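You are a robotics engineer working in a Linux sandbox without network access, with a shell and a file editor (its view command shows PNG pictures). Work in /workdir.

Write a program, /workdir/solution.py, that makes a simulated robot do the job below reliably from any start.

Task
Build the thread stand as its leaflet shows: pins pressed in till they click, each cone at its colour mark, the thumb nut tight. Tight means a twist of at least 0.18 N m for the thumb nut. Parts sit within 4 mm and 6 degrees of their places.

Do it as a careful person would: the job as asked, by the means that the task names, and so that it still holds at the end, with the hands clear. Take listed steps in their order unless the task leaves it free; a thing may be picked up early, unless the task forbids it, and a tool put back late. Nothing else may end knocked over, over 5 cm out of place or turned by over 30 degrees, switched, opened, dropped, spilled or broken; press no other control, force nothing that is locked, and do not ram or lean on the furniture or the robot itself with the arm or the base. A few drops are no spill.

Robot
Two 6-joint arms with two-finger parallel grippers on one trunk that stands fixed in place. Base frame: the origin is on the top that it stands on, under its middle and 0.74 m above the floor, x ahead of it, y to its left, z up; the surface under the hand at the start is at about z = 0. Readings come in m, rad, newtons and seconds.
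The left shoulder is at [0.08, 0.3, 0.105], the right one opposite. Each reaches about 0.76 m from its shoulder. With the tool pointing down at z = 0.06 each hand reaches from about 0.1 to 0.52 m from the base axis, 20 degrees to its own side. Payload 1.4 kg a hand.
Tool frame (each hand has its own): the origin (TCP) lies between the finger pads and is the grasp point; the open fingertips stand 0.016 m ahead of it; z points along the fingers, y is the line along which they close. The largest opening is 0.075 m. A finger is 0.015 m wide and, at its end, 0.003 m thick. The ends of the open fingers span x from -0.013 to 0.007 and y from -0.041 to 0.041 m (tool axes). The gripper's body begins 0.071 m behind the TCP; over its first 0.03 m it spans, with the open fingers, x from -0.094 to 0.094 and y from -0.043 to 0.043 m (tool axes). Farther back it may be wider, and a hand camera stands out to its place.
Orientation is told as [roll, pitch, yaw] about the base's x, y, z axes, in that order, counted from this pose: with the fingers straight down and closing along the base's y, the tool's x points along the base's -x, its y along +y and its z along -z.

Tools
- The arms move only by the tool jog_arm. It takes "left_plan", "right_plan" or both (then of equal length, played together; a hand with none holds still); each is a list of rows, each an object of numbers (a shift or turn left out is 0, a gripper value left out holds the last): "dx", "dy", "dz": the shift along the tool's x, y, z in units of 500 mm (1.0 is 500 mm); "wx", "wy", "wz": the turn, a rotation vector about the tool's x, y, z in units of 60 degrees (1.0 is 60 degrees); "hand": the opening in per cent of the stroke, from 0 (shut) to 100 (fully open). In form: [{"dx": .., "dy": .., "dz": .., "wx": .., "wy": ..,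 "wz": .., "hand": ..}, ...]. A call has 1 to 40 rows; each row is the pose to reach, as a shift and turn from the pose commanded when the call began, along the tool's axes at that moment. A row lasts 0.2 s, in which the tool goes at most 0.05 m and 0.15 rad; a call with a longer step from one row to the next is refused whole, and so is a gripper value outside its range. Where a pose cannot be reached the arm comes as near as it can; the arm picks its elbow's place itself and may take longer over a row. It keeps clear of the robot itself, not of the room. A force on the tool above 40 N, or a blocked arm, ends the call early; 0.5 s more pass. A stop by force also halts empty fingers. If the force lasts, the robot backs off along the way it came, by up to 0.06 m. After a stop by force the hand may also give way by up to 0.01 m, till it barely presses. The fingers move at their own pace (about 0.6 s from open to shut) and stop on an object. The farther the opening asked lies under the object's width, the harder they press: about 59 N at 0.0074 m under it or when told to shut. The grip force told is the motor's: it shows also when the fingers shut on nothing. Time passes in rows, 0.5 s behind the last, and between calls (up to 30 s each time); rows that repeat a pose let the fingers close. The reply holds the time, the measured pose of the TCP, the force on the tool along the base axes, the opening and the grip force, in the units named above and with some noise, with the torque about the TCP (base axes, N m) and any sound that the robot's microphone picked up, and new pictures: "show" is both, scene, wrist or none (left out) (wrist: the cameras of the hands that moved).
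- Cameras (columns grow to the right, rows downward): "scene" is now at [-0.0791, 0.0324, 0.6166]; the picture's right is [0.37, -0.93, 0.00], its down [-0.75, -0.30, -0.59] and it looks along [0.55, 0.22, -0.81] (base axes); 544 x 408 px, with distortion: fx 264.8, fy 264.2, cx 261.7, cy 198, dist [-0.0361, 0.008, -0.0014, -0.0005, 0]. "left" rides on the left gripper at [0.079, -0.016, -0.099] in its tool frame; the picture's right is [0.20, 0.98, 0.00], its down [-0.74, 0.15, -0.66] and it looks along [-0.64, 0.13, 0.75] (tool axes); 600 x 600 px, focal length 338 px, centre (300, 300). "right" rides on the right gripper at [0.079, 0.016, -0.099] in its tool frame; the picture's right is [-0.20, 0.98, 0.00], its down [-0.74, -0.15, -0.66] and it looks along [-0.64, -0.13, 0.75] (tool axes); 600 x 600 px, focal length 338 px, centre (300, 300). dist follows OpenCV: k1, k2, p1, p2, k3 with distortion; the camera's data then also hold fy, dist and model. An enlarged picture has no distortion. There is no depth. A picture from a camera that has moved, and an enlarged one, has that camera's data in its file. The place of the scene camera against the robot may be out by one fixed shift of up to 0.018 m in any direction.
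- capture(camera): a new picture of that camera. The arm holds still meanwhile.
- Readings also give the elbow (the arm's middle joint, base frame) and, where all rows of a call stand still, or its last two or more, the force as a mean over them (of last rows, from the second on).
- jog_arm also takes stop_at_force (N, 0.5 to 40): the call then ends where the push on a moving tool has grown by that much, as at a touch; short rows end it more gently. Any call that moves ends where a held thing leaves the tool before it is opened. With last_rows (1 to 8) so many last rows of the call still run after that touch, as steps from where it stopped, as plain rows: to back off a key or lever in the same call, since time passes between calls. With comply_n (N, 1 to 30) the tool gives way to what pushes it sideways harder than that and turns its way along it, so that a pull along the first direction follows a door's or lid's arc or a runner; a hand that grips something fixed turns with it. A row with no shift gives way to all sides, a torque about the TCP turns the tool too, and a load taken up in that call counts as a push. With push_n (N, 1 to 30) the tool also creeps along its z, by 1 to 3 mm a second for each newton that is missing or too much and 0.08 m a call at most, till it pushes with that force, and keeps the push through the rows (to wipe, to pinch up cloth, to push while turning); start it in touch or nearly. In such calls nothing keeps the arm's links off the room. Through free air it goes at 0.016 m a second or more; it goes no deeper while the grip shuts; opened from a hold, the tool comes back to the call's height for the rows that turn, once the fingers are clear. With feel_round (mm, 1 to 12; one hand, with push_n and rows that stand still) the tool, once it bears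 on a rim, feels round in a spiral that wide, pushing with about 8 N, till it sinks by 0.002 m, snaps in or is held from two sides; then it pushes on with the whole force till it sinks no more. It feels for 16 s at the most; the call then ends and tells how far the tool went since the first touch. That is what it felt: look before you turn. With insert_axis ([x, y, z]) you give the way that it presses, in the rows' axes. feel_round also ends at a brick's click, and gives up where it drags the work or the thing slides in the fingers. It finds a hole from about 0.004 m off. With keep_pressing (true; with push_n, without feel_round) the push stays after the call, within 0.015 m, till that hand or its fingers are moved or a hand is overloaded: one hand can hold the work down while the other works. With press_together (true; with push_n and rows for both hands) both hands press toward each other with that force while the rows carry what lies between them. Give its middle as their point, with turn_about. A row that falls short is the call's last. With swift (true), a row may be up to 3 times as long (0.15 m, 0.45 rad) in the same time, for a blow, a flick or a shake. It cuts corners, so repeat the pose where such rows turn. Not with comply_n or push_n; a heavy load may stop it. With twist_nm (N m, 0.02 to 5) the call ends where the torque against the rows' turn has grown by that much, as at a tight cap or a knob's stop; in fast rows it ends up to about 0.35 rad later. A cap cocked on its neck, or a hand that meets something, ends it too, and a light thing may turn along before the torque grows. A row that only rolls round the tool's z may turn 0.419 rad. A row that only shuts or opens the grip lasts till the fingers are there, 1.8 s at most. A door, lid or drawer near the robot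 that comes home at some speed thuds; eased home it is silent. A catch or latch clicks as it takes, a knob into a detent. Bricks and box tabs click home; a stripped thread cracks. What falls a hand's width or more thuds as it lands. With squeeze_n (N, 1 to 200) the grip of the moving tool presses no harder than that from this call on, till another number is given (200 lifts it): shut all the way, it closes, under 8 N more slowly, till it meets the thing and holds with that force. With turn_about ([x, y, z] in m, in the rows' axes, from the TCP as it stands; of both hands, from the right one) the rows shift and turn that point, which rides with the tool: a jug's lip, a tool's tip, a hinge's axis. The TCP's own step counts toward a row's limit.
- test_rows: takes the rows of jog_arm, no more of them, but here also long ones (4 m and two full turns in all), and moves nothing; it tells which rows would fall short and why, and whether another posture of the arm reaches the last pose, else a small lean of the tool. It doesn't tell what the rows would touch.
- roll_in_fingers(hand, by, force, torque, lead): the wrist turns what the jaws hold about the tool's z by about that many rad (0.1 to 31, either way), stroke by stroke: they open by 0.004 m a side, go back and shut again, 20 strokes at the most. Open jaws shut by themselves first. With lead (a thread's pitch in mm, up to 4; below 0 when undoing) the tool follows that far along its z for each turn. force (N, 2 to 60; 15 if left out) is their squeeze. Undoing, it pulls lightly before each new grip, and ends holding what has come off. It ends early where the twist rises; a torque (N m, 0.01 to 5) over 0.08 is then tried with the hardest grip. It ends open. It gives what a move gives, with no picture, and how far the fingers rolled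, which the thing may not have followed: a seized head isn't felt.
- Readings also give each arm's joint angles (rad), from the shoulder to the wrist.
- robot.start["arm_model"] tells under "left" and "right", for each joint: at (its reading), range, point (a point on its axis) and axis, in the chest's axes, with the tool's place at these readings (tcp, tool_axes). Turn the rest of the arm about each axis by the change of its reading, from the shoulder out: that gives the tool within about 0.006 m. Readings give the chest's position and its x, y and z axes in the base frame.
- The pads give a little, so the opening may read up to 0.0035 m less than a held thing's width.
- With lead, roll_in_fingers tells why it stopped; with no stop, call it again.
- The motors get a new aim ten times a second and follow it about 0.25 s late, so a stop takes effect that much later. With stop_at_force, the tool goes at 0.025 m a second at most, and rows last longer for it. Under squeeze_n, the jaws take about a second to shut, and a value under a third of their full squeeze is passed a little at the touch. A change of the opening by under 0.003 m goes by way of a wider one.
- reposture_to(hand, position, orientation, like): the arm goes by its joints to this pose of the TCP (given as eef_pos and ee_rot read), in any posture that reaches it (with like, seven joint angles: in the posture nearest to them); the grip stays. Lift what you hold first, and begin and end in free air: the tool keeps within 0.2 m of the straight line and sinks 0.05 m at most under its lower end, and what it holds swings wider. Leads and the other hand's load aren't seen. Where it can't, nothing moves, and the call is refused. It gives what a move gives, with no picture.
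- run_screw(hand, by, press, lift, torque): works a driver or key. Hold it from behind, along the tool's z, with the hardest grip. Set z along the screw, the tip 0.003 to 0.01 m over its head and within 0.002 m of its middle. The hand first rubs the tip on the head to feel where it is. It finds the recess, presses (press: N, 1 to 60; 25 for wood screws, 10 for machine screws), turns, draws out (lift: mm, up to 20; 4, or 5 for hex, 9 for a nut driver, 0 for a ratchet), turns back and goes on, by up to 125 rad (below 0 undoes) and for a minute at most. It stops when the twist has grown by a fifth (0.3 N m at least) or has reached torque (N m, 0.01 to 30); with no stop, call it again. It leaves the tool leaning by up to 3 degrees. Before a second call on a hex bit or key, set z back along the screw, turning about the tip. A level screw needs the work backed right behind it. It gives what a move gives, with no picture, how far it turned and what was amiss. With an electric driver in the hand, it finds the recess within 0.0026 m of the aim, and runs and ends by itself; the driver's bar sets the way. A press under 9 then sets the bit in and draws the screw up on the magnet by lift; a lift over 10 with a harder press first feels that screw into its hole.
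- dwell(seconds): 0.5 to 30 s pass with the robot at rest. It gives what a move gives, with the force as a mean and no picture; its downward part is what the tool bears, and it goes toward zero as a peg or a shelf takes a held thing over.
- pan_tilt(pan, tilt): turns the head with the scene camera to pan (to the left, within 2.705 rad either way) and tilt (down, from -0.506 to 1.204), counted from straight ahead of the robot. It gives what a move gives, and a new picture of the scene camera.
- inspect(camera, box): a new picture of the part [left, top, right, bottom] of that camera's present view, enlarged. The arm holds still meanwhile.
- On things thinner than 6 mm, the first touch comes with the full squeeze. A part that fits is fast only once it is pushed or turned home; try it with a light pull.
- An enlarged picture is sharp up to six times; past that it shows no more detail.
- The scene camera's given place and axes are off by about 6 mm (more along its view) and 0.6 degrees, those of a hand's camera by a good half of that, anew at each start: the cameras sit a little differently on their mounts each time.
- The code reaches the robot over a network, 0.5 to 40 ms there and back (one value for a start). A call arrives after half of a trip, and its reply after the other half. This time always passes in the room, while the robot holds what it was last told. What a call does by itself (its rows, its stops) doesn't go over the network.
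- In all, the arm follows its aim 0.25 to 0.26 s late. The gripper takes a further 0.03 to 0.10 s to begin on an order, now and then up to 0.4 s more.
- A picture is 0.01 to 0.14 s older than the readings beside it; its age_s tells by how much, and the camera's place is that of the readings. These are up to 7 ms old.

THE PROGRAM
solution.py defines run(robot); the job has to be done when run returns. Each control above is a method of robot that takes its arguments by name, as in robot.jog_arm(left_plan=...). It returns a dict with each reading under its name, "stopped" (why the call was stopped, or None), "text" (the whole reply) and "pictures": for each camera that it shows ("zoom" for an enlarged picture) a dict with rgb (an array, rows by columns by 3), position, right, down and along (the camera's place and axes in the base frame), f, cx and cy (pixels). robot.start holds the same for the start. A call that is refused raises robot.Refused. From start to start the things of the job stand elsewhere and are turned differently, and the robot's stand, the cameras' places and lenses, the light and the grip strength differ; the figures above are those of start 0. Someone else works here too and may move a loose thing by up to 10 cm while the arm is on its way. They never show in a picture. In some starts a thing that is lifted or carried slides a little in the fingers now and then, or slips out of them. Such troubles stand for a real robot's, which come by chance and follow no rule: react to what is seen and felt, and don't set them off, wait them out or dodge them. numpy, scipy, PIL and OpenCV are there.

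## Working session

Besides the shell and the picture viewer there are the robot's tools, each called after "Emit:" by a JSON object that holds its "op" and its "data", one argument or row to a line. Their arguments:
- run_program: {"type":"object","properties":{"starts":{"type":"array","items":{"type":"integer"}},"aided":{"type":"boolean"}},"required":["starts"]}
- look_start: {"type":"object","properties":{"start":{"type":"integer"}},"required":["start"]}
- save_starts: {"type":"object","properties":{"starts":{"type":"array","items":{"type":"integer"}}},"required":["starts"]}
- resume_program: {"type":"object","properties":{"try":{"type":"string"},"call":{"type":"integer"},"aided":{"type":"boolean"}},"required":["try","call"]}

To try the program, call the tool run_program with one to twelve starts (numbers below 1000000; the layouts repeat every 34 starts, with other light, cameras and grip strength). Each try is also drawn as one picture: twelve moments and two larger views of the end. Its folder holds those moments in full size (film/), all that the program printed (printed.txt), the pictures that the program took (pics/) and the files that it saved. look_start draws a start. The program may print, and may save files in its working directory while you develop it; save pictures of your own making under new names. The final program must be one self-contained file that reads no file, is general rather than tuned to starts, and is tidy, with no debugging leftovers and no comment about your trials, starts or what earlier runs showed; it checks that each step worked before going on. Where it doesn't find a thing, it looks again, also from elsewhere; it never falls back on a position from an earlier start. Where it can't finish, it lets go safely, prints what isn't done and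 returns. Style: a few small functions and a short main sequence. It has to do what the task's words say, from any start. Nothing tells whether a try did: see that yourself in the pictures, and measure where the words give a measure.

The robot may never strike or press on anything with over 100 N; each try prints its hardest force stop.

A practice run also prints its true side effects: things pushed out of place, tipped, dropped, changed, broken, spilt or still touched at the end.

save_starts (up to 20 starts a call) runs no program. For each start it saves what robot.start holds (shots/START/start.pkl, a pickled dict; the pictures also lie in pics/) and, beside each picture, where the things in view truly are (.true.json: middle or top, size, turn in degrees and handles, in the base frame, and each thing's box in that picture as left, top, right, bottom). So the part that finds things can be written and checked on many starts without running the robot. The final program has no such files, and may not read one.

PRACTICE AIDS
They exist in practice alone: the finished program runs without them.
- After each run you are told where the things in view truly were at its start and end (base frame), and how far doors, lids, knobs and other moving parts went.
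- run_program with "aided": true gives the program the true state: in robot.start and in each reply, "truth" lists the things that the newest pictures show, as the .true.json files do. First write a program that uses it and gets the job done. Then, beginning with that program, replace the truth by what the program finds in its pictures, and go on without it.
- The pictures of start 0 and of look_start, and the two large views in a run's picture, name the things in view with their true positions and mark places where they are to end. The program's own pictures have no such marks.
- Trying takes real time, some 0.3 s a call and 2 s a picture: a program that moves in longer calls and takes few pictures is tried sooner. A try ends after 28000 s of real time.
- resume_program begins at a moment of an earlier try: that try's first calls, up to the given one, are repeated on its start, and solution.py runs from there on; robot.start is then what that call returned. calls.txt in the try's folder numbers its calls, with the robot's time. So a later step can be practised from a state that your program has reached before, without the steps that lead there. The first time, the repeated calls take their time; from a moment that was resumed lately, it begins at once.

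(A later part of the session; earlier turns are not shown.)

View /workdir/m.png

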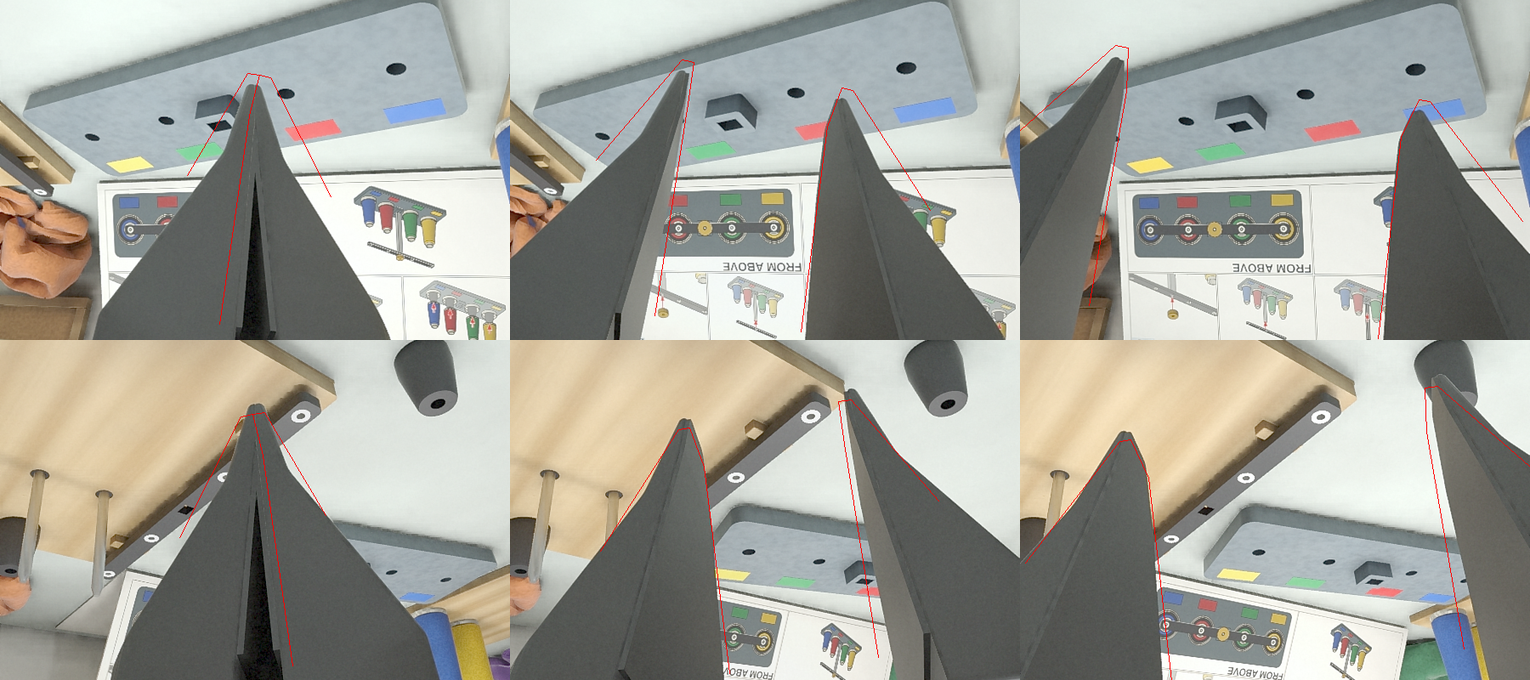

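```bash
cd /workdir; ls; ls src runs; wc -l src/*; cat src/10_geometry.py
```

```text
b1.py
b2.py
b3.py
lay.py
log.txt
m.png
mont.py
old
pics
runs
shots
solution.py
src
start0
v0.py
runs:
003_start1
004_start12
004_start2
004_start6
005_start19
006_start12
007_start12
007_start20
007_start26
007_start8
008_start12
008_start15
008_start26
008_start7

src:
10_geometry.py
20_solids.py
25_parts.py
30_belief.py
35_vision.py
40_arm0.py
exp0.py
kin0.py
kin1.py
  206 src/10_geometry.py
   57 src/20_solids.py
  178 src/25_parts.py
  133 src/30_belief.py
  135 src/35_vision.py
   68 src/40_arm0.py
   49 src/exp0.py
   18 src/kin0.py
   28 src/kin1.py
  872 total
"""Builds the thread stand: pins, dishes, holders, cones, mast, guide bar and thumb nut, in the leaflet's order.

The arms are soft and their readings are off, so every picture feeds one Kalman filter that holds the errors of
the arms and cameras together with the poses of the parts. Poses are 4 x 4 matrices; units are m, rad and N.
"""
import cv2
import numpy as np
from numpy.linalg import inv, norm
from scipy.spatial.transform import Rotation

MM = 1e-3
DEG = np.pi / 180
UP = np.array([0.0, 0.0, 1.0])
DOWN = np.diag([-1.0, 1.0, -1.0])


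class Failed(Exception):
    """A step did not work out."""


# ---------------------------------------------------------------- geometry

def turn(axis, angle):
    """Rotation matrices about a coordinate axis, for one angle or many."""
    angle = np.asarray(angle, float)
    i, j = (axis + 1) % 3, (axis + 2) % 3
    R = np.zeros(angle.shape + (3, 3))
    R[..., axis, axis] = 1
    R[..., i, i] = R[..., j, j] = np.cos(angle)
    R[..., j, i] = np.sin(angle)
    R[..., i, j] = -np.sin(angle)
    return R


def pose(p=(0, 0, 0), R=np.eye(3)):
    p = np.asarray(p, float)
    T = np.zeros(np.broadcast_shapes(p.shape[:-1], R.shape[:-2]) + (4, 4))
    T[..., :3, :3], T[..., :3, 3], T[..., 3, 3] = R, p, 1
    return T


def spin(angle):
    return pose(R=turn(2, angle))


def shifted(T, shift):
    return pose(T[..., :3, 3] + shift, T[..., :3, :3])


def nudge(x):
    """The pose for a six-vector of shift and rotation vector."""
    x = np.asarray(x, float)
    R = Rotation.from_rotvec(x[..., 3:].reshape(-1, 3)).as_matrix()
    return pose(x[..., :3], R.reshape(x.shape[:-1] + (3, 3)))


def six(T):
    """The six-vector of a pose; undoes nudge."""
    w = Rotation.from_matrix(T[..., :3, :3].reshape(-1, 3, 3)).as_rotvec()
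    return np.concatenate([T[..., :3, 3], w.reshape(T.shape[:-2] + (3,))], -1)


def carry(T, points):
    """Points (N x 3) taken through one pose or many."""
    return np.asarray(points, float) @ np.swapaxes(T[..., :3, :3], -1, -2) + T[..., None, :3, 3]


def point(T, p):
    return T[..., :3, :3] @ np.asarray(p, float) + T[..., :3, 3]


def unit(v):
    return v / np.maximum(norm(v, axis=-1, keepdims=True), 1e-12)


def wrap(angle, period=2 * np.pi):
    return (angle + period / 2) % period - period / 2


def heading(v):
    return np.arctan2(v[..., 1], v[..., 0])


def tilt(T):
    return np.arccos(np.clip(T[..., 2, 2], -1, 1))


def between(A, B, shares):
    """Poses on the straight way from A to B."""
    return A @ nudge(np.outer(shares, six(inv(A) @ B)))


def ring(count):
    angles = np.arange(count) * 2 * np.pi / count
    return np.c_[np.cos(angles), np.sin(angles), np.zeros(count)]


# ---------------------------------------------------------------- the arm's make

SIDE = {"left": 1, "right": -1}
OTHER = {"left": "right", "right": "left"}
UPPER_ARM, FOREARM, WRIST, TOOL = 0.264, np.array([0.245, 0, 0.06]), 0.074, np.array([0.044, 0, 0.1663])
LOWEST = np.array([-2.58, -1.535, 0.45, -1.535, -1.40, -2.059])
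HIGHEST = np.array([2.58, 2.059, 3.054, 1.535, 1.40, 2.059])
STROKE = 0.075


def shoulder(hand):
    return np.array([0.06, 0.3 * SIDE[hand], 0.105])


def chain(hand, q):
    """Tool pose, joint places and joint axes for joint angles (..., 6)."""
    q = np.asarray(q, float)
    R0 = turn(2, q[..., 0])
    R1 = R0 @ turn(1, q[..., 1])
    R2 = R1 @ turn(1, q[..., 2] - np.pi / 2)
    R3 = R2 @ turn(1, q[..., 3] - np.pi / 2)
    R = R3 @ turn(0, q[..., 4]) @ DOWN @ turn(2, q[..., 5])
    p1 = shoulder(hand) + 0.02 * R0[..., 0]
    p2 = p1 + UPPER_ARM * R1[..., 2]
    p3 = p2 + R2 @ FOREARM
    p4 = p3 - WRIST * R3[..., 2]
    places = np.stack([p1 - 0.02 * R0[..., 0], p1, p2, p3, p4, p4], -2)
    axes = np.stack([R0[..., 2], R0[..., 1], R0[..., 1], R0[..., 1], R3[..., 0], R[..., 2]], -2)
    return pose(p4 + R @ TOOL, R), places, axes


def forward(hand, q):
    return chain(hand, q)[0]


def jacobian(hand, q):
    T, places, axes = chain(hand, q)
    return np.vstack([np.cross(axes, T[:3, 3] - places).T, axes.T])


def inverse(hand, T):
    """Joint angles for tool poses; a pose out of reach gives an elbow angle outside its range."""
    R = T[..., :3, :3]
    w = T[..., :3, 3] - R @ TOOL - shoulder(hand)
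    swing = heading(w)
    local = turn(2, -swing) @ R
    sway = np.arcsin(np.clip(local[..., 1, 2], -1, 1))
    pitch = np.arctan2(-local[..., 0, 2], -local[..., 2, 2])
    roll = heading((np.swapaxes(turn(1, pitch) @ turn(0, sway) @ DOWN, -1, -2) @ local)[..., 0])
    out = np.hypot(w[..., 0], w[..., 1]) - 0.02 + WRIST * np.sin(pitch)
    high = w[..., 2] + WRIST * np.cos(pitch)
    fore = norm(FOREARM)
    bend = np.arccos(np.clip((out ** 2 + high ** 2 - UPPER_ARM ** 2 - fore ** 2) / (2 * UPPER_ARM * fore), -1, 1))
    lift = np.arctan2(out, high) - np.arctan2(fore * np.sin(bend), UPPER_ARM + fore * np.cos(bend))
    elbow = bend + np.arctan2(FOREARM[2], FOREARM[0])
    return np.stack([swing, lift, elbow, pitch + np.pi - lift - elbow, sway, roll], -1)


def leeway(q):
    """How far the joints are from the ends of their ranges, and the wrist from the arm's upright axis."""
    a, b, c = np.moveaxis(np.cumsum(q[..., 1:4], -1), -1, 0)
    out = 0.02 + UPPER_ARM * np.sin(a) + FOREARM[0] * np.sin(b) - FOREARM[2] * np.cos(b) + WRIST * np.sin(c)
    return np.minimum(np.minimum(q - LOWEST, HIGHEST - q).min(-1), (out - 0.07) * 6)


def weight_torques(T, places, axes):
    """Rough torques of the arm's own weight about its joints."""
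    middles = np.concatenate([(places[..., 1:5, :] + places[..., 2:6, :]) / 2,
                              point(T, [-0.03, 0, -0.09])[..., None, :]], -2)
    weights = np.triu(np.ones((6, 5)), -1) * [12.7, 9.8, 4.4, 3.4, 6.9]
    levers = weights @ middles - weights.sum(1)[:, None] * places
    return (np.cross(levers, -UP) * axes).sum(-1)


def finger_balls():
    """Balls (x, y, z, radius) that fill the finger on the +y side of the shut gripper."""
    balls = []
    for z, thick, back, count in ((14.3, 3.4, -7, 3), (8, 5, -12, 3), (0, 7, -20, 4), (-10, 9, -29, 4),
                                  (-22, 13, -39, 4), (-36, 19, -52, 4), (-52, 26, -70, 4), (-66, 30, -97, 5)):
        balls += [(x, thick / 2, z, thick / 2) for x in np.linspace(8 - thick * 0.45, back + thick * 0.45, count)]
    return np.array(balls) * MM


FINGER_BALLS = finger_balls()
BODY_BALLS = np.array([(x, y, -81, 14) for x in (-84, -64, -44, -24, -4) for y in (-33, -11, 11, 33)]
                      + [(-44, 0, -115, 33), (-44, 0, -145, 33), (-84, 0, -103, 20)]) * MM
CAMERA_BALLS = np.array([(0, 5, -124, 11), (20, 8, -121, 11), (40, 11, -119, 11), (60, 14, -116, 11),
                         (87, 17, -110, 23)]) * MM
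LINK_RADII = np.array([48, 48, 48, 62, 44, 40, 40, 40, 40, 46, 42, 48]) * MM


def hand_balls(hand, width):
    finger = FINGER_BALLS + [0, width / 2, 0, 0]
    return np.vstack([finger, finger * [1, -1, 1, 1], BODY_BALLS, CAMERA_BALLS * [1, -SIDE[hand], 1, 1]])


def arm_balls(hand, q, width, load=None):
    """Centres (..., N, 3) and radii of balls that fill the links, then the hand, then its load."""
    T, places, axes = chain(hand, q)
    p1, p2, p3, p4 = (places[..., k, :] for k in (1, 2, 3, 4))
    links = [p1 + (p2 - p1) * share for share in (0.3, 0.55, 0.78, 1)]
    links += [p2 + (p3 - p2) * share for share in (0.22, 0.38, 0.54, 0.7, 0.85, 1)]
    links += [p4, p4 + 0.066 * axes[..., 4, :]]
    local = hand_balls(hand, width)
    if load is not None:
        local = np.vstack([local, load])
    return np.concatenate([np.stack(links, -2), carry(T, local[:, :3])], -2), np.r_[LINK_RADII, local[:, 3]]
```

```bash
cd /workdir; cat src/20_solids.py src/25_parts.py
```

```text
# ---------------------------------------------------------------- solids, each as 14 planes that face outward

def frustum(z0, r0, z1, r1):
    normals = unit(ring(12) + UP * (r0 - r1) / (z1 - z0))
    sides = np.c_[normals, -(normals * (ring(12) * r0 + UP * z0)).sum(1) * MM]
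    return np.vstack([sides, [0, 0, 1, -z1 * MM], [0, 0, -1, z0 * MM]])


def wrapped(corners, normals):
    normals = unit(np.resize(np.array(normals, float), (14, 3)))
    return np.c_[normals, -(normals @ np.transpose(corners)).max(1) * MM]


def block(xs, ys, zs):
    return wrapped([(x, y, z) for x in xs for y in ys for z in zs], np.vstack([ring(8), ring(4) + UP, UP, -UP]))


def placed(solids, T):
    return np.asarray(solids) @ inv(T)


def distance(points, solids):
    """Distance of points (..., 3) from the nearest solid, below zero inside."""
    flat = points.reshape(-1, 3).astype("f4")
    planes = solids.transpose(1, 0, 2).reshape(-1, 4).astype("f4")
    depths = planes[:, :3] @ flat.T + planes[:, 3:]
    return depths.reshape(14, len(solids), -1).max(0).min(0).reshape(points.shape[:-1])


def hidden(eye, points, solids, grown=0.0):
    """Which points lie behind a solid as seen from the eye."""
    at_eye = (solids[..., :3] @ eye + solids[..., 3] - grown)[..., None]
    rate = solids[..., :3] @ (points - eye).T
    rate = np.where(abs(rate) < 1e-9, 1e-9, rate)
    share = -at_eye / rate
    enter = np.where(rate < 0, share, 0).max(1)
    leave = np.where(rate > 0, share, 1).min(1)
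    return (np.maximum(enter, 0) < np.minimum(leave, 1)).any(0)


def sight_gap(eye, points, centres, radii):
    """By how much the lines of sight to points (N x 3) clear balls (..., M, 3)."""
    rays = points - eye
    along = np.clip((centres - eye) @ unit(rays).T, 0, norm(rays, axis=1))
    square = ((centres - eye) ** 2).sum(-1)[..., None] - 2 * along * ((centres - eye) @ unit(rays).T) + along ** 2
    return (np.sqrt(np.maximum(square, 0)) - radii[:, None]).min(-2)


def hand_solids(width):
    """The fingers and the gripper's body in the tool frame."""
    corners = np.array([(7, 0, 16), (7, 3, 16), (-6, 0, 16), (-6, 3, 16), (9, 0, -68), (9, 27, -68),
                        (-84, 0, -68), (-84, 34, -68)]) + [0, width / 2 / MM, 0]
    normals = np.array([(1, 0, 0.024), (0, -1, 0), (0, 1, 0.286), (0.07, 1, 0.286), (-1, 0, 0.93), UP, -UP])
    return np.array([wrapped(corners * [1, side, 1], normals * [1, side, 1]) for side in (1, -1)]
                    + [block((-97, 9), (-48, 48), (-170, -62))])


# ---------------------------------------------------------------- the parts' make (lengths in the tables are mm)

# How the inside of an edge differs from its outside: weights on log red, log green, log blue and saturation.
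DARK, LIGHT, VIVID, ANY = (-.33, -.33, -.33, 0), (.33, .33, .33, 0), (0, 0, 0, .6), (0, 0, 0, 0)
BRASS, WOOD = (.1, -.2, -.6, 0), (.5, 0, -.6, 0)
THREAD = {"yellow": (.3, .3, -.6, .1), "green": (-.5, .5, 0, .1), "red": (.6, -.6, 0, .1), "blue": (-.5, -.1, .6, .1)}

BASE_TOP, SOCKET_TOP, RACK_TOP, BOARD_TOP = 0.018, 0.035, 0.016, 0.012
HOLES = (-0.13, -0.052, 0.052, 0.13)
MARK_Y = -0.051
RACK_PINS = [(0.035, y, 0.004) for y in (0.05, 0, -0.05, -0.1)]
RACK_MAST = (0.11, -0.085, 0.004)
MAST_SHOULDER, MAST_SQUARE, MAST_TOP = 200, 208, 225


def edge(points, along, inward, shade):
    """Rows of edge points: place, direction along the edge, direction to its inside, and the shade."""
    points = np.asarray(points, float) * MM
    return np.hstack([points] + [np.broadcast_to(v, (len(points), np.shape(v)[-1])) for v in (along, inward, shade)])


def line_edge(a, b, inward, shade, count):
    return edge(np.linspace(a, b, 2 * count + 1)[1::2], unit(np.subtract(b, a)), inward, shade)


def circle_edge(centre, radius, shade, count, inward=-1, upward=0):
    return edge(centre + radius * ring(count), np.cross(UP, ring(count)), inward * ring(count) + upward * UP, shade)


def oblong_edge(centre, half_x, half_y, shade, count_x, count_y, corner=0):
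    rows = []
    for s in (1, -1):
        rows.append(line_edge(np.add(centre, (corner - half_x, s * half_y, 0)),
                              np.add(centre, (half_x - corner, s * half_y, 0)), (0, -s, 0), shade, count_x))
        rows.append(line_edge(np.add(centre, (s * half_x, corner - half_y, 0)),
                              np.add(centre, (s * half_x, half_y - corner, 0)), (-s, 0, 0), shade, count_y))
    return np.vstack(rows)


def turned_outline(eye, profile, shade, step, count=24):
    """Outline of a convex turned body, whose profile lists (z, radius), as seen from the eye."""
    eye = eye / MM
    full = np.array([(profile[0][0], 0)] + list(profile) + [(profile[-1][0], 0)], float)
    slopes = unit(np.diff(full, axis=0))
    facing = [dz * (ring(count) @ eye - r) - dr * (eye[2] - z) > 0 for (z, r), (dz, dr) in zip(full, slopes)]
    rows = []
    for k, (z, r) in enumerate(profile):
        dz, dr = slopes[k] + slopes[k + 1]
        rows.append(circle_edge(UP * z, r, shade, count, -dz, dr)[facing[k] != facing[k + 1]])
    for (z0, r0), (z1, r1), (dz, dr) in zip(profile, profile[1:], slopes[1:]):
        cosine = (r0 + dr / dz * (eye[2] - z0)) / max(norm(eye[:2]), 1e-6)
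        if abs(cosine) < 1:
            for side in (1, -1):
                out = turn(2, heading(eye) + side * np.arccos(cosine))[:, 0]
                rows.append(line_edge(out * r0 + UP * z0, out * r1 + UP * z1, -out, shade, int((z1 - z0) / step) + 1))
    return np.vstack(rows)


def block_outline(eye, centre, half, shade, counts):
    """Outline of a block as seen from the eye."""
    rows, axes = [], np.diag(half).astype(float)
    for k in range(3):
        for a in (axes[k - 1], -axes[k - 1]):
            for b in (axes[k - 2], -axes[k - 2]):
                middle = centre + a + b
                if ((eye / MM - middle) @ a > 0) != ((eye / MM - middle) @ b > 0):
                    rows.append(line_edge(middle - axes[k], middle + axes[k], -unit(a) - unit(b), shade, counts[k]))
    return np.vstack(rows)


def base_edges(eye, colour):
    rows = [oblong_edge((0, 0, 35), 8.2, 6.2, DARK, 4, 3)]
    for x in np.array(HOLES) / MM:
        rows += [circle_edge((x, 0, 18), 6.2, DARK, 16), oblong_edge((x, MARK_Y / MM, 18), 20, 10, VIVID, 7, 4)]
    rim = oblong_edge((0, -8, 18), 165, 60, DARK, 20, 6, corner=14)
    return rows + [rim[((eye - rim[:, :3]) * rim[:, 6:9]).sum(1) > 0.02]]


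def rack_edges(eye, colour):
    return [block_outline(eye, (0, 0, 8), (145, 125, 8), WOOD, (30, 26, 0))] + [
        circle_edge((x / MM, y / MM, 16), 6.3, DARK, 10) for x, y, _ in RACK_PINS]


def board_edges(eye, colour):
    return [block_outline(eye, (0, 0, 6), (125, 120, 6), WOOD, (26, 26, 0))]


def pin_edges(eye, colour):
    return [turned_outline(eye, [(0, 5), (1, 6), (12, 6)], DARK, 1.5, 40),
            turned_outline(eye, [(12, 4), (88, 4), (96, 2)], ANY, 3, 0)]


def dish_edges(eye, colour):
    rows = [circle_edge(UP * 13, 29, LIGHT, 56), circle_edge(UP * 13, 26.5, LIGHT, 56, 1)]
    rows = rows if eye[2] - 0.013 > 0.15 * norm(eye) else []
    if eye[2] > 0.45 * norm(eye):
        rows.append(circle_edge(UP * 3, 4.6, DARK, 12))
    return rows + [turned_outline(eye, [(0, 29), (13, 29)], ANY, 4, 40)]


def holder_edges(eye, colour):
    return [turned_outline(eye, [(0, 16.5), (8, 16.5), (40, 11)], DARK, 2, 56)]


def cone_edges(eye, colour):
    rows = [turned_outline(eye, [(6, 21), (10, 23.5), (97, 16.5), (102, 13)], THREAD[colour], 3, 0),
            circle_edge(UP * 102, 12.5, THREAD[colour], 20, 1, -1),
            circle_edge(UP * 6, 21.5, THREAD[colour], 32, 1, 1),
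            turned_outline(eye, [(0, 24.5), (4, 24.5)], ANY, 4, 32),
            turned_outline(eye, [(100, 12.5), (110, 12)], ANY, 4, 20)]
    if eye[2] - 0.11 > 0.1 * norm(eye):
        rows.append(circle_edge(UP * 110, 9.5, DARK, 20))
    if eye[2] < -0.1 * norm(eye):
        rows.append(circle_edge(UP * 0, 19, DARK, 28))
    return rows


def mast_edges(eye, colour):
    return [block_outline(eye, (0, 0, MAST_SHOULDER / 2), (8, 6, MAST_SHOULDER / 2), ANY, (6, 5, 50)),
            turned_outline(eye, [(MAST_SQUARE, 3), (MAST_TOP - 1, 3), (MAST_TOP, 2)], ANY, 2, 12)]


def bar_edges(eye, colour):
    rows = [block_outline(eye, (0, 0, 4), (136, 9, 4), DARK, (50, 0, 0))]
    for x in np.array(HOLES) / MM:
        rows.append(circle_edge((x, 0, 8 * (eye[2] > 0)), 6, LIGHT, 12 * (abs(eye[2]) > 0.2 * norm(eye))))
    return rows


def nut_edges(eye, colour):
    rows = [turned_outline(eye, [(0, 14), (15, 14)], BRASS, 2, 56)]
    return rows + [circle_edge(UP * 15, 3, DARK, 12 * (eye[2] > 0.3 * norm(eye)))]


def column(heights, radii):
    return [(0, 0, z, r) for z, r in np.broadcast(heights, radii)]


# For each kind: its edges, the solids that hold it and balls (x, y, z, radius) that fill it.
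KINDS = {
    "base": (base_edges, [block((-165, 165), (-68, 52), (0, 18)), block((-15, 15), (-14, 14), (18, 35))],
             [(x, -8, 10, 60) for x in (-120, 0, 120)]),
    "rack": (rack_edges, [block((-145, 145), (-125, 125), (0, 16))]
             + [block((x - 6, x + 6), (84, 120), (16, 24)) for x in (-90, 90)], column(8, 180)),
    "board": (board_edges, [block((-125, 125), (-120, 120), (0, 12))], column(6, 160)),
    "pin": (pin_edges, [frustum(0, 6, 12, 6), frustum(12, 4, 96, 4)], column(np.linspace(6, 91, 11), 5)),
    "dish": (dish_edges, [frustum(0, 29, 13, 29)], [(x, y, 6.5, 6.5) for x, y, _ in 23 * ring(16)]),
    "holder": (holder_edges, [frustum(0, 17.5, 40, 11)], [(x, y, 7, 7) for x, y, _ in 11 * ring(8)] + column(28, 14)),
    "cone": (cone_edges, [frustum(0, 24.5, 100, 16.5), frustum(100, 12.5, 110, 12)],
             [(x, y, 9, 9) for x, y, _ in 17 * ring(8)] + column([26, 46, 65, 82, 97], [23, 21, 20, 18, 15])),
    "mast": (mast_edges, [block((-8, 8), (-6, 6), (0, MAST_SHOULDER)), frustum(MAST_SHOULDER, 3, MAST_TOP, 3)],
             column(np.linspace(9, 217, 17), 9)),
    "bar": (bar_edges, [block((-142, 142), (-9, 9), (0, 8))],
            [(x, y, 4, 5) for x in np.linspace(-138, 138, 21) for y in (-5, 5)]),
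    "nut": (nut_edges, [frustum(0, 14, 15, 14)], [(x, y, 7.5, 7.5) for x, y, _ in 7 * ring(6)]),
}


class Part:
    """A thing of the job. Its pose is kept in the frame of its parent: the room (None), a hand or another part."""

    def __init__(self, kind, colour=None):
        self.kind, self.colour = kind, colour
        self.name = f"{colour} {kind}" if colour else kind
        self.solids = np.array(KINDS[kind][1])
        self.balls = np.array(KINDS[kind][2], float) * MM
        self.middle = (self.balls[:, :3].min(0) + self.balls[:, :3].max(0)) / 2
        self.parent, self.anchor = None, np.eye(4)
        self.fitted = False

    def edges(self, eye):
        """The edge rows that the part doesn't hide itself, for an eye given in the part's frame."""
        rows = np.vstack(KINDS[self.kind][0](eye, self.colour))
        if self.kind == "dish":
            return rows
        return rows[~hidden(eye, rows[:, :3] + 0.004 * unit(eye - rows[:, :3]), self.solids, -0.001)]
```

```bash
cd /workdir; cat src/30_belief.py src/35_vision.py
```

```text
# ---------------------------------------------------------------- what is known, and how well

LOCAL_ERROR = np.array([2.5, 1.5, 1.5, 2.5, 3, 2.5]) * 1e-3
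HEAD_ERROR = np.array([0.3, 0.3, 0.3, 1.5, 1.5, 1.5]) * 1e-3
HOME = np.array([0, 0.43, 1.33, 1.38, 0, 0])


def spread(sigmas, frame=np.eye(4)):
    """Covariance of a pose error whose sigmas (mm and degrees) are given in another frame."""
    R = frame[:3, :3]
    lever = np.cross(frame[:3, 3], R.T).T
    A = np.block([[R, lever], [np.zeros((3, 3)), R]]) * sigmas * np.repeat([MM, DEG], 3)
    return A @ A.T


class Belief:
    """Kalman filter over six-vectors: the errors of the arms, of the cameras and of the parts' poses."""

    def __init__(self):
        self.x, self.P, self.slots = np.zeros(0), np.zeros((0, 0)), {}
        self.last_seen_from = {}
        for hand in SIDE:
            self.reset((hand, "zero"), np.diag([.008, .008, .008, .07, .05, .05]) ** 2)
            self.reset((hand, "sag"), np.diag([1e-5, 5e-4, .001, .003, .008, .005]) ** 2, [0, 7e-4, .0012, .005, .012, 0])
            self.reset((hand, "foot"), spread([2, 2, 2.5, 0.4, 0.5, 0.3]), [0, 0, 0, 0, -0.01, 0])
            self.reset((hand, "local"), np.diag(LOCAL_ERROR) ** 2)
            self.reset((hand, "mount"), spread([2.5, 2.5, 5, 0.25, 0.25, 0.25]))
        self.reset(("scene", "shift"), spread([11, 11, 11, 0.01, 0.01, 0.01]))
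        self.reset(("scene", "mount"), spread([4, 4, 8, 0.5, 0.5, 0.5]))
        self.reset(("scene", "local"), np.diag(HEAD_ERROR) ** 2)

    def __getitem__(self, key):
        return self.x[self.slots[key]]

    def reset(self, key, covariance, mean=0):
        if key not in self.slots:
            self.slots[key] = len(self.x) + np.arange(6)
            self.x, self.P = np.pad(self.x, (0, 6)), np.pad(self.P, (0, 6))
        self.fade(key, 0, covariance)
        self.x[self.slots[key]] = mean

    def fade(self, key, kept, covariance):
        """Keeps only a share of what is known about a six-vector and adds new doubt."""
        at = self.slots[key]
        self.x[at] *= kept
        self.P[:, at] *= kept
        self.P[at] *= np.reshape(kept, (-1, 1))
        self.P[np.ix_(at, at)] += covariance

    def forget(self, key):
        at = self.slots.pop(key)
        self.x, self.P = np.delete(self.x, at), np.delete(np.delete(self.P, at, 0), at, 1)
        self.slots = {k: slot - 6 * (slot[0] > at[0]) for k, slot in self.slots.items()}

    def doubt(self, part, sigmas, frame=np.eye(4)):
        self.fade(part, 1, spread(sigmas, frame))

    def put(self, part, anchor, sigmas, parent=None, frame=np.eye(4)):
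        part.parent, part.anchor = parent, anchor
        self.reset(part, spread(sigmas, frame))

    def moved_to(self, camera, state):
        """An arm or the head has moved, so a share of its small local error is new."""
        step = abs(state - self.last_seen_from.get(camera, state))
        if camera not in self.last_seen_from or step.max() > 0.0025:
            self.last_seen_from[camera] = state
            kept = 0 if camera == "scene" else np.exp(-(step + 0.005) / 0.1)
            sigmas = HEAD_ERROR if camera == "scene" else LOCAL_ERROR
            self.fade((camera, "local"), kept, np.diag(sigmas ** 2 * (1 - kept ** 2)))

    def joint_error(self, hand, q):
        return self[hand, "zero"] + self[hand, "sag"] * weight_torques(*chain(hand, q)) + self[hand, "local"]

    def footing(self, hand):
        """Where the arm's foot truly stands, against where its readings put it."""
        error = nudge(self[hand, "foot"])
        at_home = forward(hand, [HOME, HOME + self.joint_error(hand, HOME) - self[hand, "local"]])[:, :3, 3]
        return shifted(error, at_home[0] - error[:3, :3] @ at_home[1])

    def tool(self, hand, q):
        """True tool poses for motor angles."""
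        return self.footing(hand) @ forward(hand, q + self.joint_error(hand, q))

    def motors(self, hand, T):
        """Motor angles for true tool poses."""
        true = inverse(hand, inv(self.footing(hand)) @ T)
        return true - self.joint_error(hand, true - self[hand, "zero"])

    def own(self, part):
        """The part's pose in its parent's frame."""
        return part.anchor @ nudge(self[part])

    def where(self, part, joints):
        if part.parent is None:
            return self.own(part)
        if part.parent in SIDE:
            return self.tool(part.parent, joints[part.parent]) @ self.own(part)
        return self.where(part.parent, joints) @ self.own(part)

    def camera(self, view):
        if view.name == "scene":
            return nudge(self["scene", "shift"]) @ view.told @ nudge(self["scene", "mount"] + self["scene", "local"])
        return self.tool(view.name, view.joints[view.name]) @ view.mount @ nudge(self[view.name, "mount"])

    def concerning(self, owner):
        """Indices of all that bears on the pose of a part, a hand or a camera."""
        if owner is None:
            return []
        if isinstance(owner, Part):
            return list(self.slots[owner]) + self.concerning(owner.parent)
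        return [i for key, at in self.slots.items() if isinstance(key, tuple) and key[0] == owner for i in at]

    def linearise(self, predict, *owners):
        """A predicted pose and how it changes, in its own frame, with the state."""
        T, H = predict(), np.zeros((6, len(self.x)))
        at = sorted({i for owner in owners for i in self.concerning(owner)})
        nearby = []
        for i in at:
            self.x[i] += 1e-6
            nearby.append(predict())
            self.x[i] -= 1e-6
        H[:, at] = six(inv(T) @ np.array(nearby)).T / 1e-6
        return T, H

    def update(self, H, error, information):
        """Takes in a measured pose error with its information matrix."""
        cross = self.P @ H.T
        gain = cross @ np.linalg.solve(np.eye(len(H)) + information @ H @ cross, information)
        self.x += gain @ error
        self.P -= gain @ cross.T
        self.P = (self.P + self.P.T) / 2


# ---------------------------------------------------------------- measuring in pictures

def told_pose(picture):
    left, _, right = np.linalg.svd(np.transpose([picture["right"], picture["down"], picture["along"]]))
    return pose(picture["position"], left @ right)


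def sample(image, pixels):
    """Values of an image between its pixels."""
    flat = (pixels.reshape(-1, 2) - 0.5).astype("f4")
    grid = np.pad(flat, ((0, 1024 - len(flat) % 1024), (0, 0))).reshape(-1, 1024, 2)
    values = cv2.remap(image, grid, None, cv2.INTER_LINEAR, borderMode=cv2.BORDER_REPLICATE)
    return values.reshape((-1,) + image.shape[2:])[:len(flat)].reshape(pixels.shape[:-1] + image.shape[2:])


class View:
    """A picture without distortion, with the state of the robot when it was taken."""

    def __init__(self, name, picture, joints, widths, mount=None):
        self.name, self.rgb, self.told, self.mount = name, picture["rgb"], told_pose(picture), mount
        self.f, self.centre = picture["f"], np.array([picture["cx"], picture["cy"]])
        self.size = np.array(self.rgb.shape[1::-1])
        self.joints, self.widths, self.blurred = dict(joints), dict(widths), {}
        if name in SIDE:
            self.joints[name] = inverse(name, self.told @ inv(mount))

    def pixels(self, points):
        """Pixels of points given in the camera's frame."""
        return points[..., :2] / np.maximum(points[..., 2:], 1e-3) * self.f + self.centre

    def shows(self, pixels, border=3):
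        return ((pixels > border) & (pixels < self.size - border)).all(-1)

    def on_level(self, camera, pixels, height):
        """Where the rays through pixels meet a level plane."""
        rays = np.insert((np.asarray(pixels) - self.centre) / self.f, 2, 1, axis=-1) @ camera[:3, :3].T
        return camera[:3, 3] + rays * (height - camera[2, 3]) / np.minimum(rays[..., 2:], -1e-3)

    def tones(self, blur=0.8):
        """Log red, green and blue and the saturation, after a blur."""
        blur = round(blur, 1)
        if blur not in self.blurred:
            logs = np.log(cv2.GaussianBlur(self.rgb.astype("f4"), (0, 0), blur) + 15)
            self.blurred[blur] = np.dstack([logs, np.ptp(logs, axis=2)])
        return self.blurred[blur]


def traced(view, T, rows):
    """Pixels of edge points and their unit normals, which point to the edges' inside."""
    pixels, along, inward = (view.pixels(carry(T, rows[:, :3] + 1e-4 * d)) for d in (0, rows[:, 3:6], rows[:, 6:9]))
    normals = unit(along - pixels)[..., ::-1] * [1, -1]
    return pixels, normals * np.where(((inward - pixels) * normals).sum(-1, keepdims=True) < 0, -1, 1)


def contrast(view, pixels, normals, shades, reach):
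    """How much (0 to 1) the places pixels[i, :] look like edge i, and how steep the picture is there."""
    tones = view.tones(0.7 * reach)
    inside, outside = (sample(tones, pixels + side * reach * normals[:, None]) for side in (1, -1))
    step = inside - outside
    signed = (step @ shades[:, :, None].astype("f4"))[..., 0]
    strength = np.where(shades.any(1)[:, None], np.maximum(signed, 0), 0.45 * norm(step[..., :3], axis=-1))
    steep = norm(np.exp(inside[..., :3]) - np.exp(outside[..., :3]), axis=-1)
    return strength / (strength + 0.06), steep


def pixel_rates(view, T, points):
    """Change of the points' pixels with the six-vector of the pose error."""
    moved = view.pixels(carry(T @ nudge(np.eye(6) * 1e-6), points))
    return np.moveaxis(moved - view.pixels(carry(T, points)), 0, -1) / 1e-6


def rough_fit(view, rows, T, covariance):
    """Slides the edges over the picture. Gives the pose error of the best match and the pixels still in doubt."""
    rows = rows[::len(rows) // 130 + 1]
    pixels, normals = traced(view, T, rows)
    rates = pixel_rates(view, T, rows[:, :3])
    slide = rates.mean(0)
    doubt = slide @ covariance @ slide.T + np.eye(2)
    rest = np.einsum("ni,nij->nj", normals, rates - slide)
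    slack = np.sqrt(np.einsum("ni,ij,nj->n", rest, covariance, rest).mean())
    step = np.clip(3.3 * np.sqrt(np.linalg.eigvalsh(doubt)[1]) / 18, 1, 7)
    grid = np.mgrid[-18:19, -18:19].reshape(2, -1).T * step
    looks = contrast(view, pixels[:, None] + grid, normals, rows[:, 9:], max(1.2, 0.8 * step))[0]
    looks = (looks * view.shows(pixels[:, None] + grid)).astype("f4").reshape(-1, 37, 37)
    cells = 2 * int(min(slack / step, 3) + 0.5) + 1
    score = sum(cv2.dilate(look, np.ones((cells, cells))) + 0.5 * look for look in looks) / len(rows)
    score = cv2.GaussianBlur(score, (0, 0), 0.6).ravel() - 0.008 * np.einsum("ni,ij,nj->n", grid, inv(doubt), grid)
    return covariance @ slide.T @ np.linalg.solve(doubt, grid[score.argmax()]), 2 + step + min(2 * slack, 20)


def nearest_edges(view, pixels, normals, shades, reach, grain):
    """For each edge point, how far along its normal the picture's edge lies and how clear it is."""
    steps = np.linspace(-reach, reach, 2 * int(min(reach * 2, 24)) + 1)
    looks, steep = contrast(view, pixels[:, None] + steps[:, None] * normals[:, None], normals, shades, grain)
    peaks = (steep[:, 1:-1] >= steep[:, :-2]) & (steep[:, 1:-1] > steep[:, 2:])
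    merit = looks[:, 1:-1] * peaks
    best, each = (merit * np.exp(-0.7 * (steps[1:-1] / reach) ** 2)).argmax(1), np.arange(len(pixels))
    before, at, after = (steep[each, best + k] for k in range(3))
    fraction = np.clip(0.5 * (after - before) / np.maximum(2 * at - before - after, 1e-6), -1, 1)
    return steps[best + 1] + fraction * (steps[1] - steps[0]), merit[each, best]


def fit_edges(view, edges_at, T, covariance):
    """Fits a thing's edges, expected at T in the camera's frame, to a picture.

    Gives the pose error, its information matrix and the share of the edges that were found; None if too few show.
    """
    rows = edges_at(T)
    if len(rows) < 10:
        return None
    error, reach = rough_fit(view, rows, T, covariance)
    per_mm = view.f * MM / np.median(carry(T, rows[:, :3])[:, 2])
    grain, swell = np.clip(0.2 * per_mm, 1, 1.6), 0.0
    prior = np.pad(inv(covariance + 1e-14 * np.eye(6)), (0, 1))
    prior[6, 6] = 1 / (0.3 ** 2 + (0.08 * per_mm) ** 2)
    for count, reach in enumerate(np.r_[reach, np.geomspace(reach, 3 * grain, 5), 3 * grain, 3 * grain]):
        now = T @ nudge(error)
        rows = edges_at(now) if count in (0, 4) else rows
        if len(rows) < 10:
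            return None
        pixels, normals = traced(view, now, rows)
        offsets, clear = nearest_edges(view, pixels, normals, rows[:, 9:], reach, grain)
        A = np.c_[np.einsum("ni,nij->nj", normals, pixel_rates(view, now, rows[:, :3])), np.ones(len(rows))]
        sigma = np.hypot(0.3, 0.06 * per_mm) * np.sqrt(1 + len(rows) / 25)
        aim, state = offsets + A[:, :6] @ error, np.r_[error, swell]
        for _ in range(3):
            weights = np.clip(2.5 * clear - 0.4, 0, 1) / (1 + ((aim - A @ state) / (0.4 * reach)) ** 2) ** 2 / sigma ** 2
            information, pull = A.T * weights @ A, A.T * weights @ aim
            state = np.linalg.solve(information + prior, pull)
        error, swell = state[:6], state[6]
    share = np.mean((clear > 0.25) & (abs(aim - A @ state) < 1.1 * grain))
    information = information[:6, :6] - np.outer(information[6, :6], information[6, :6]) / (information + prior)[6, 6]
    return error, information, share
```

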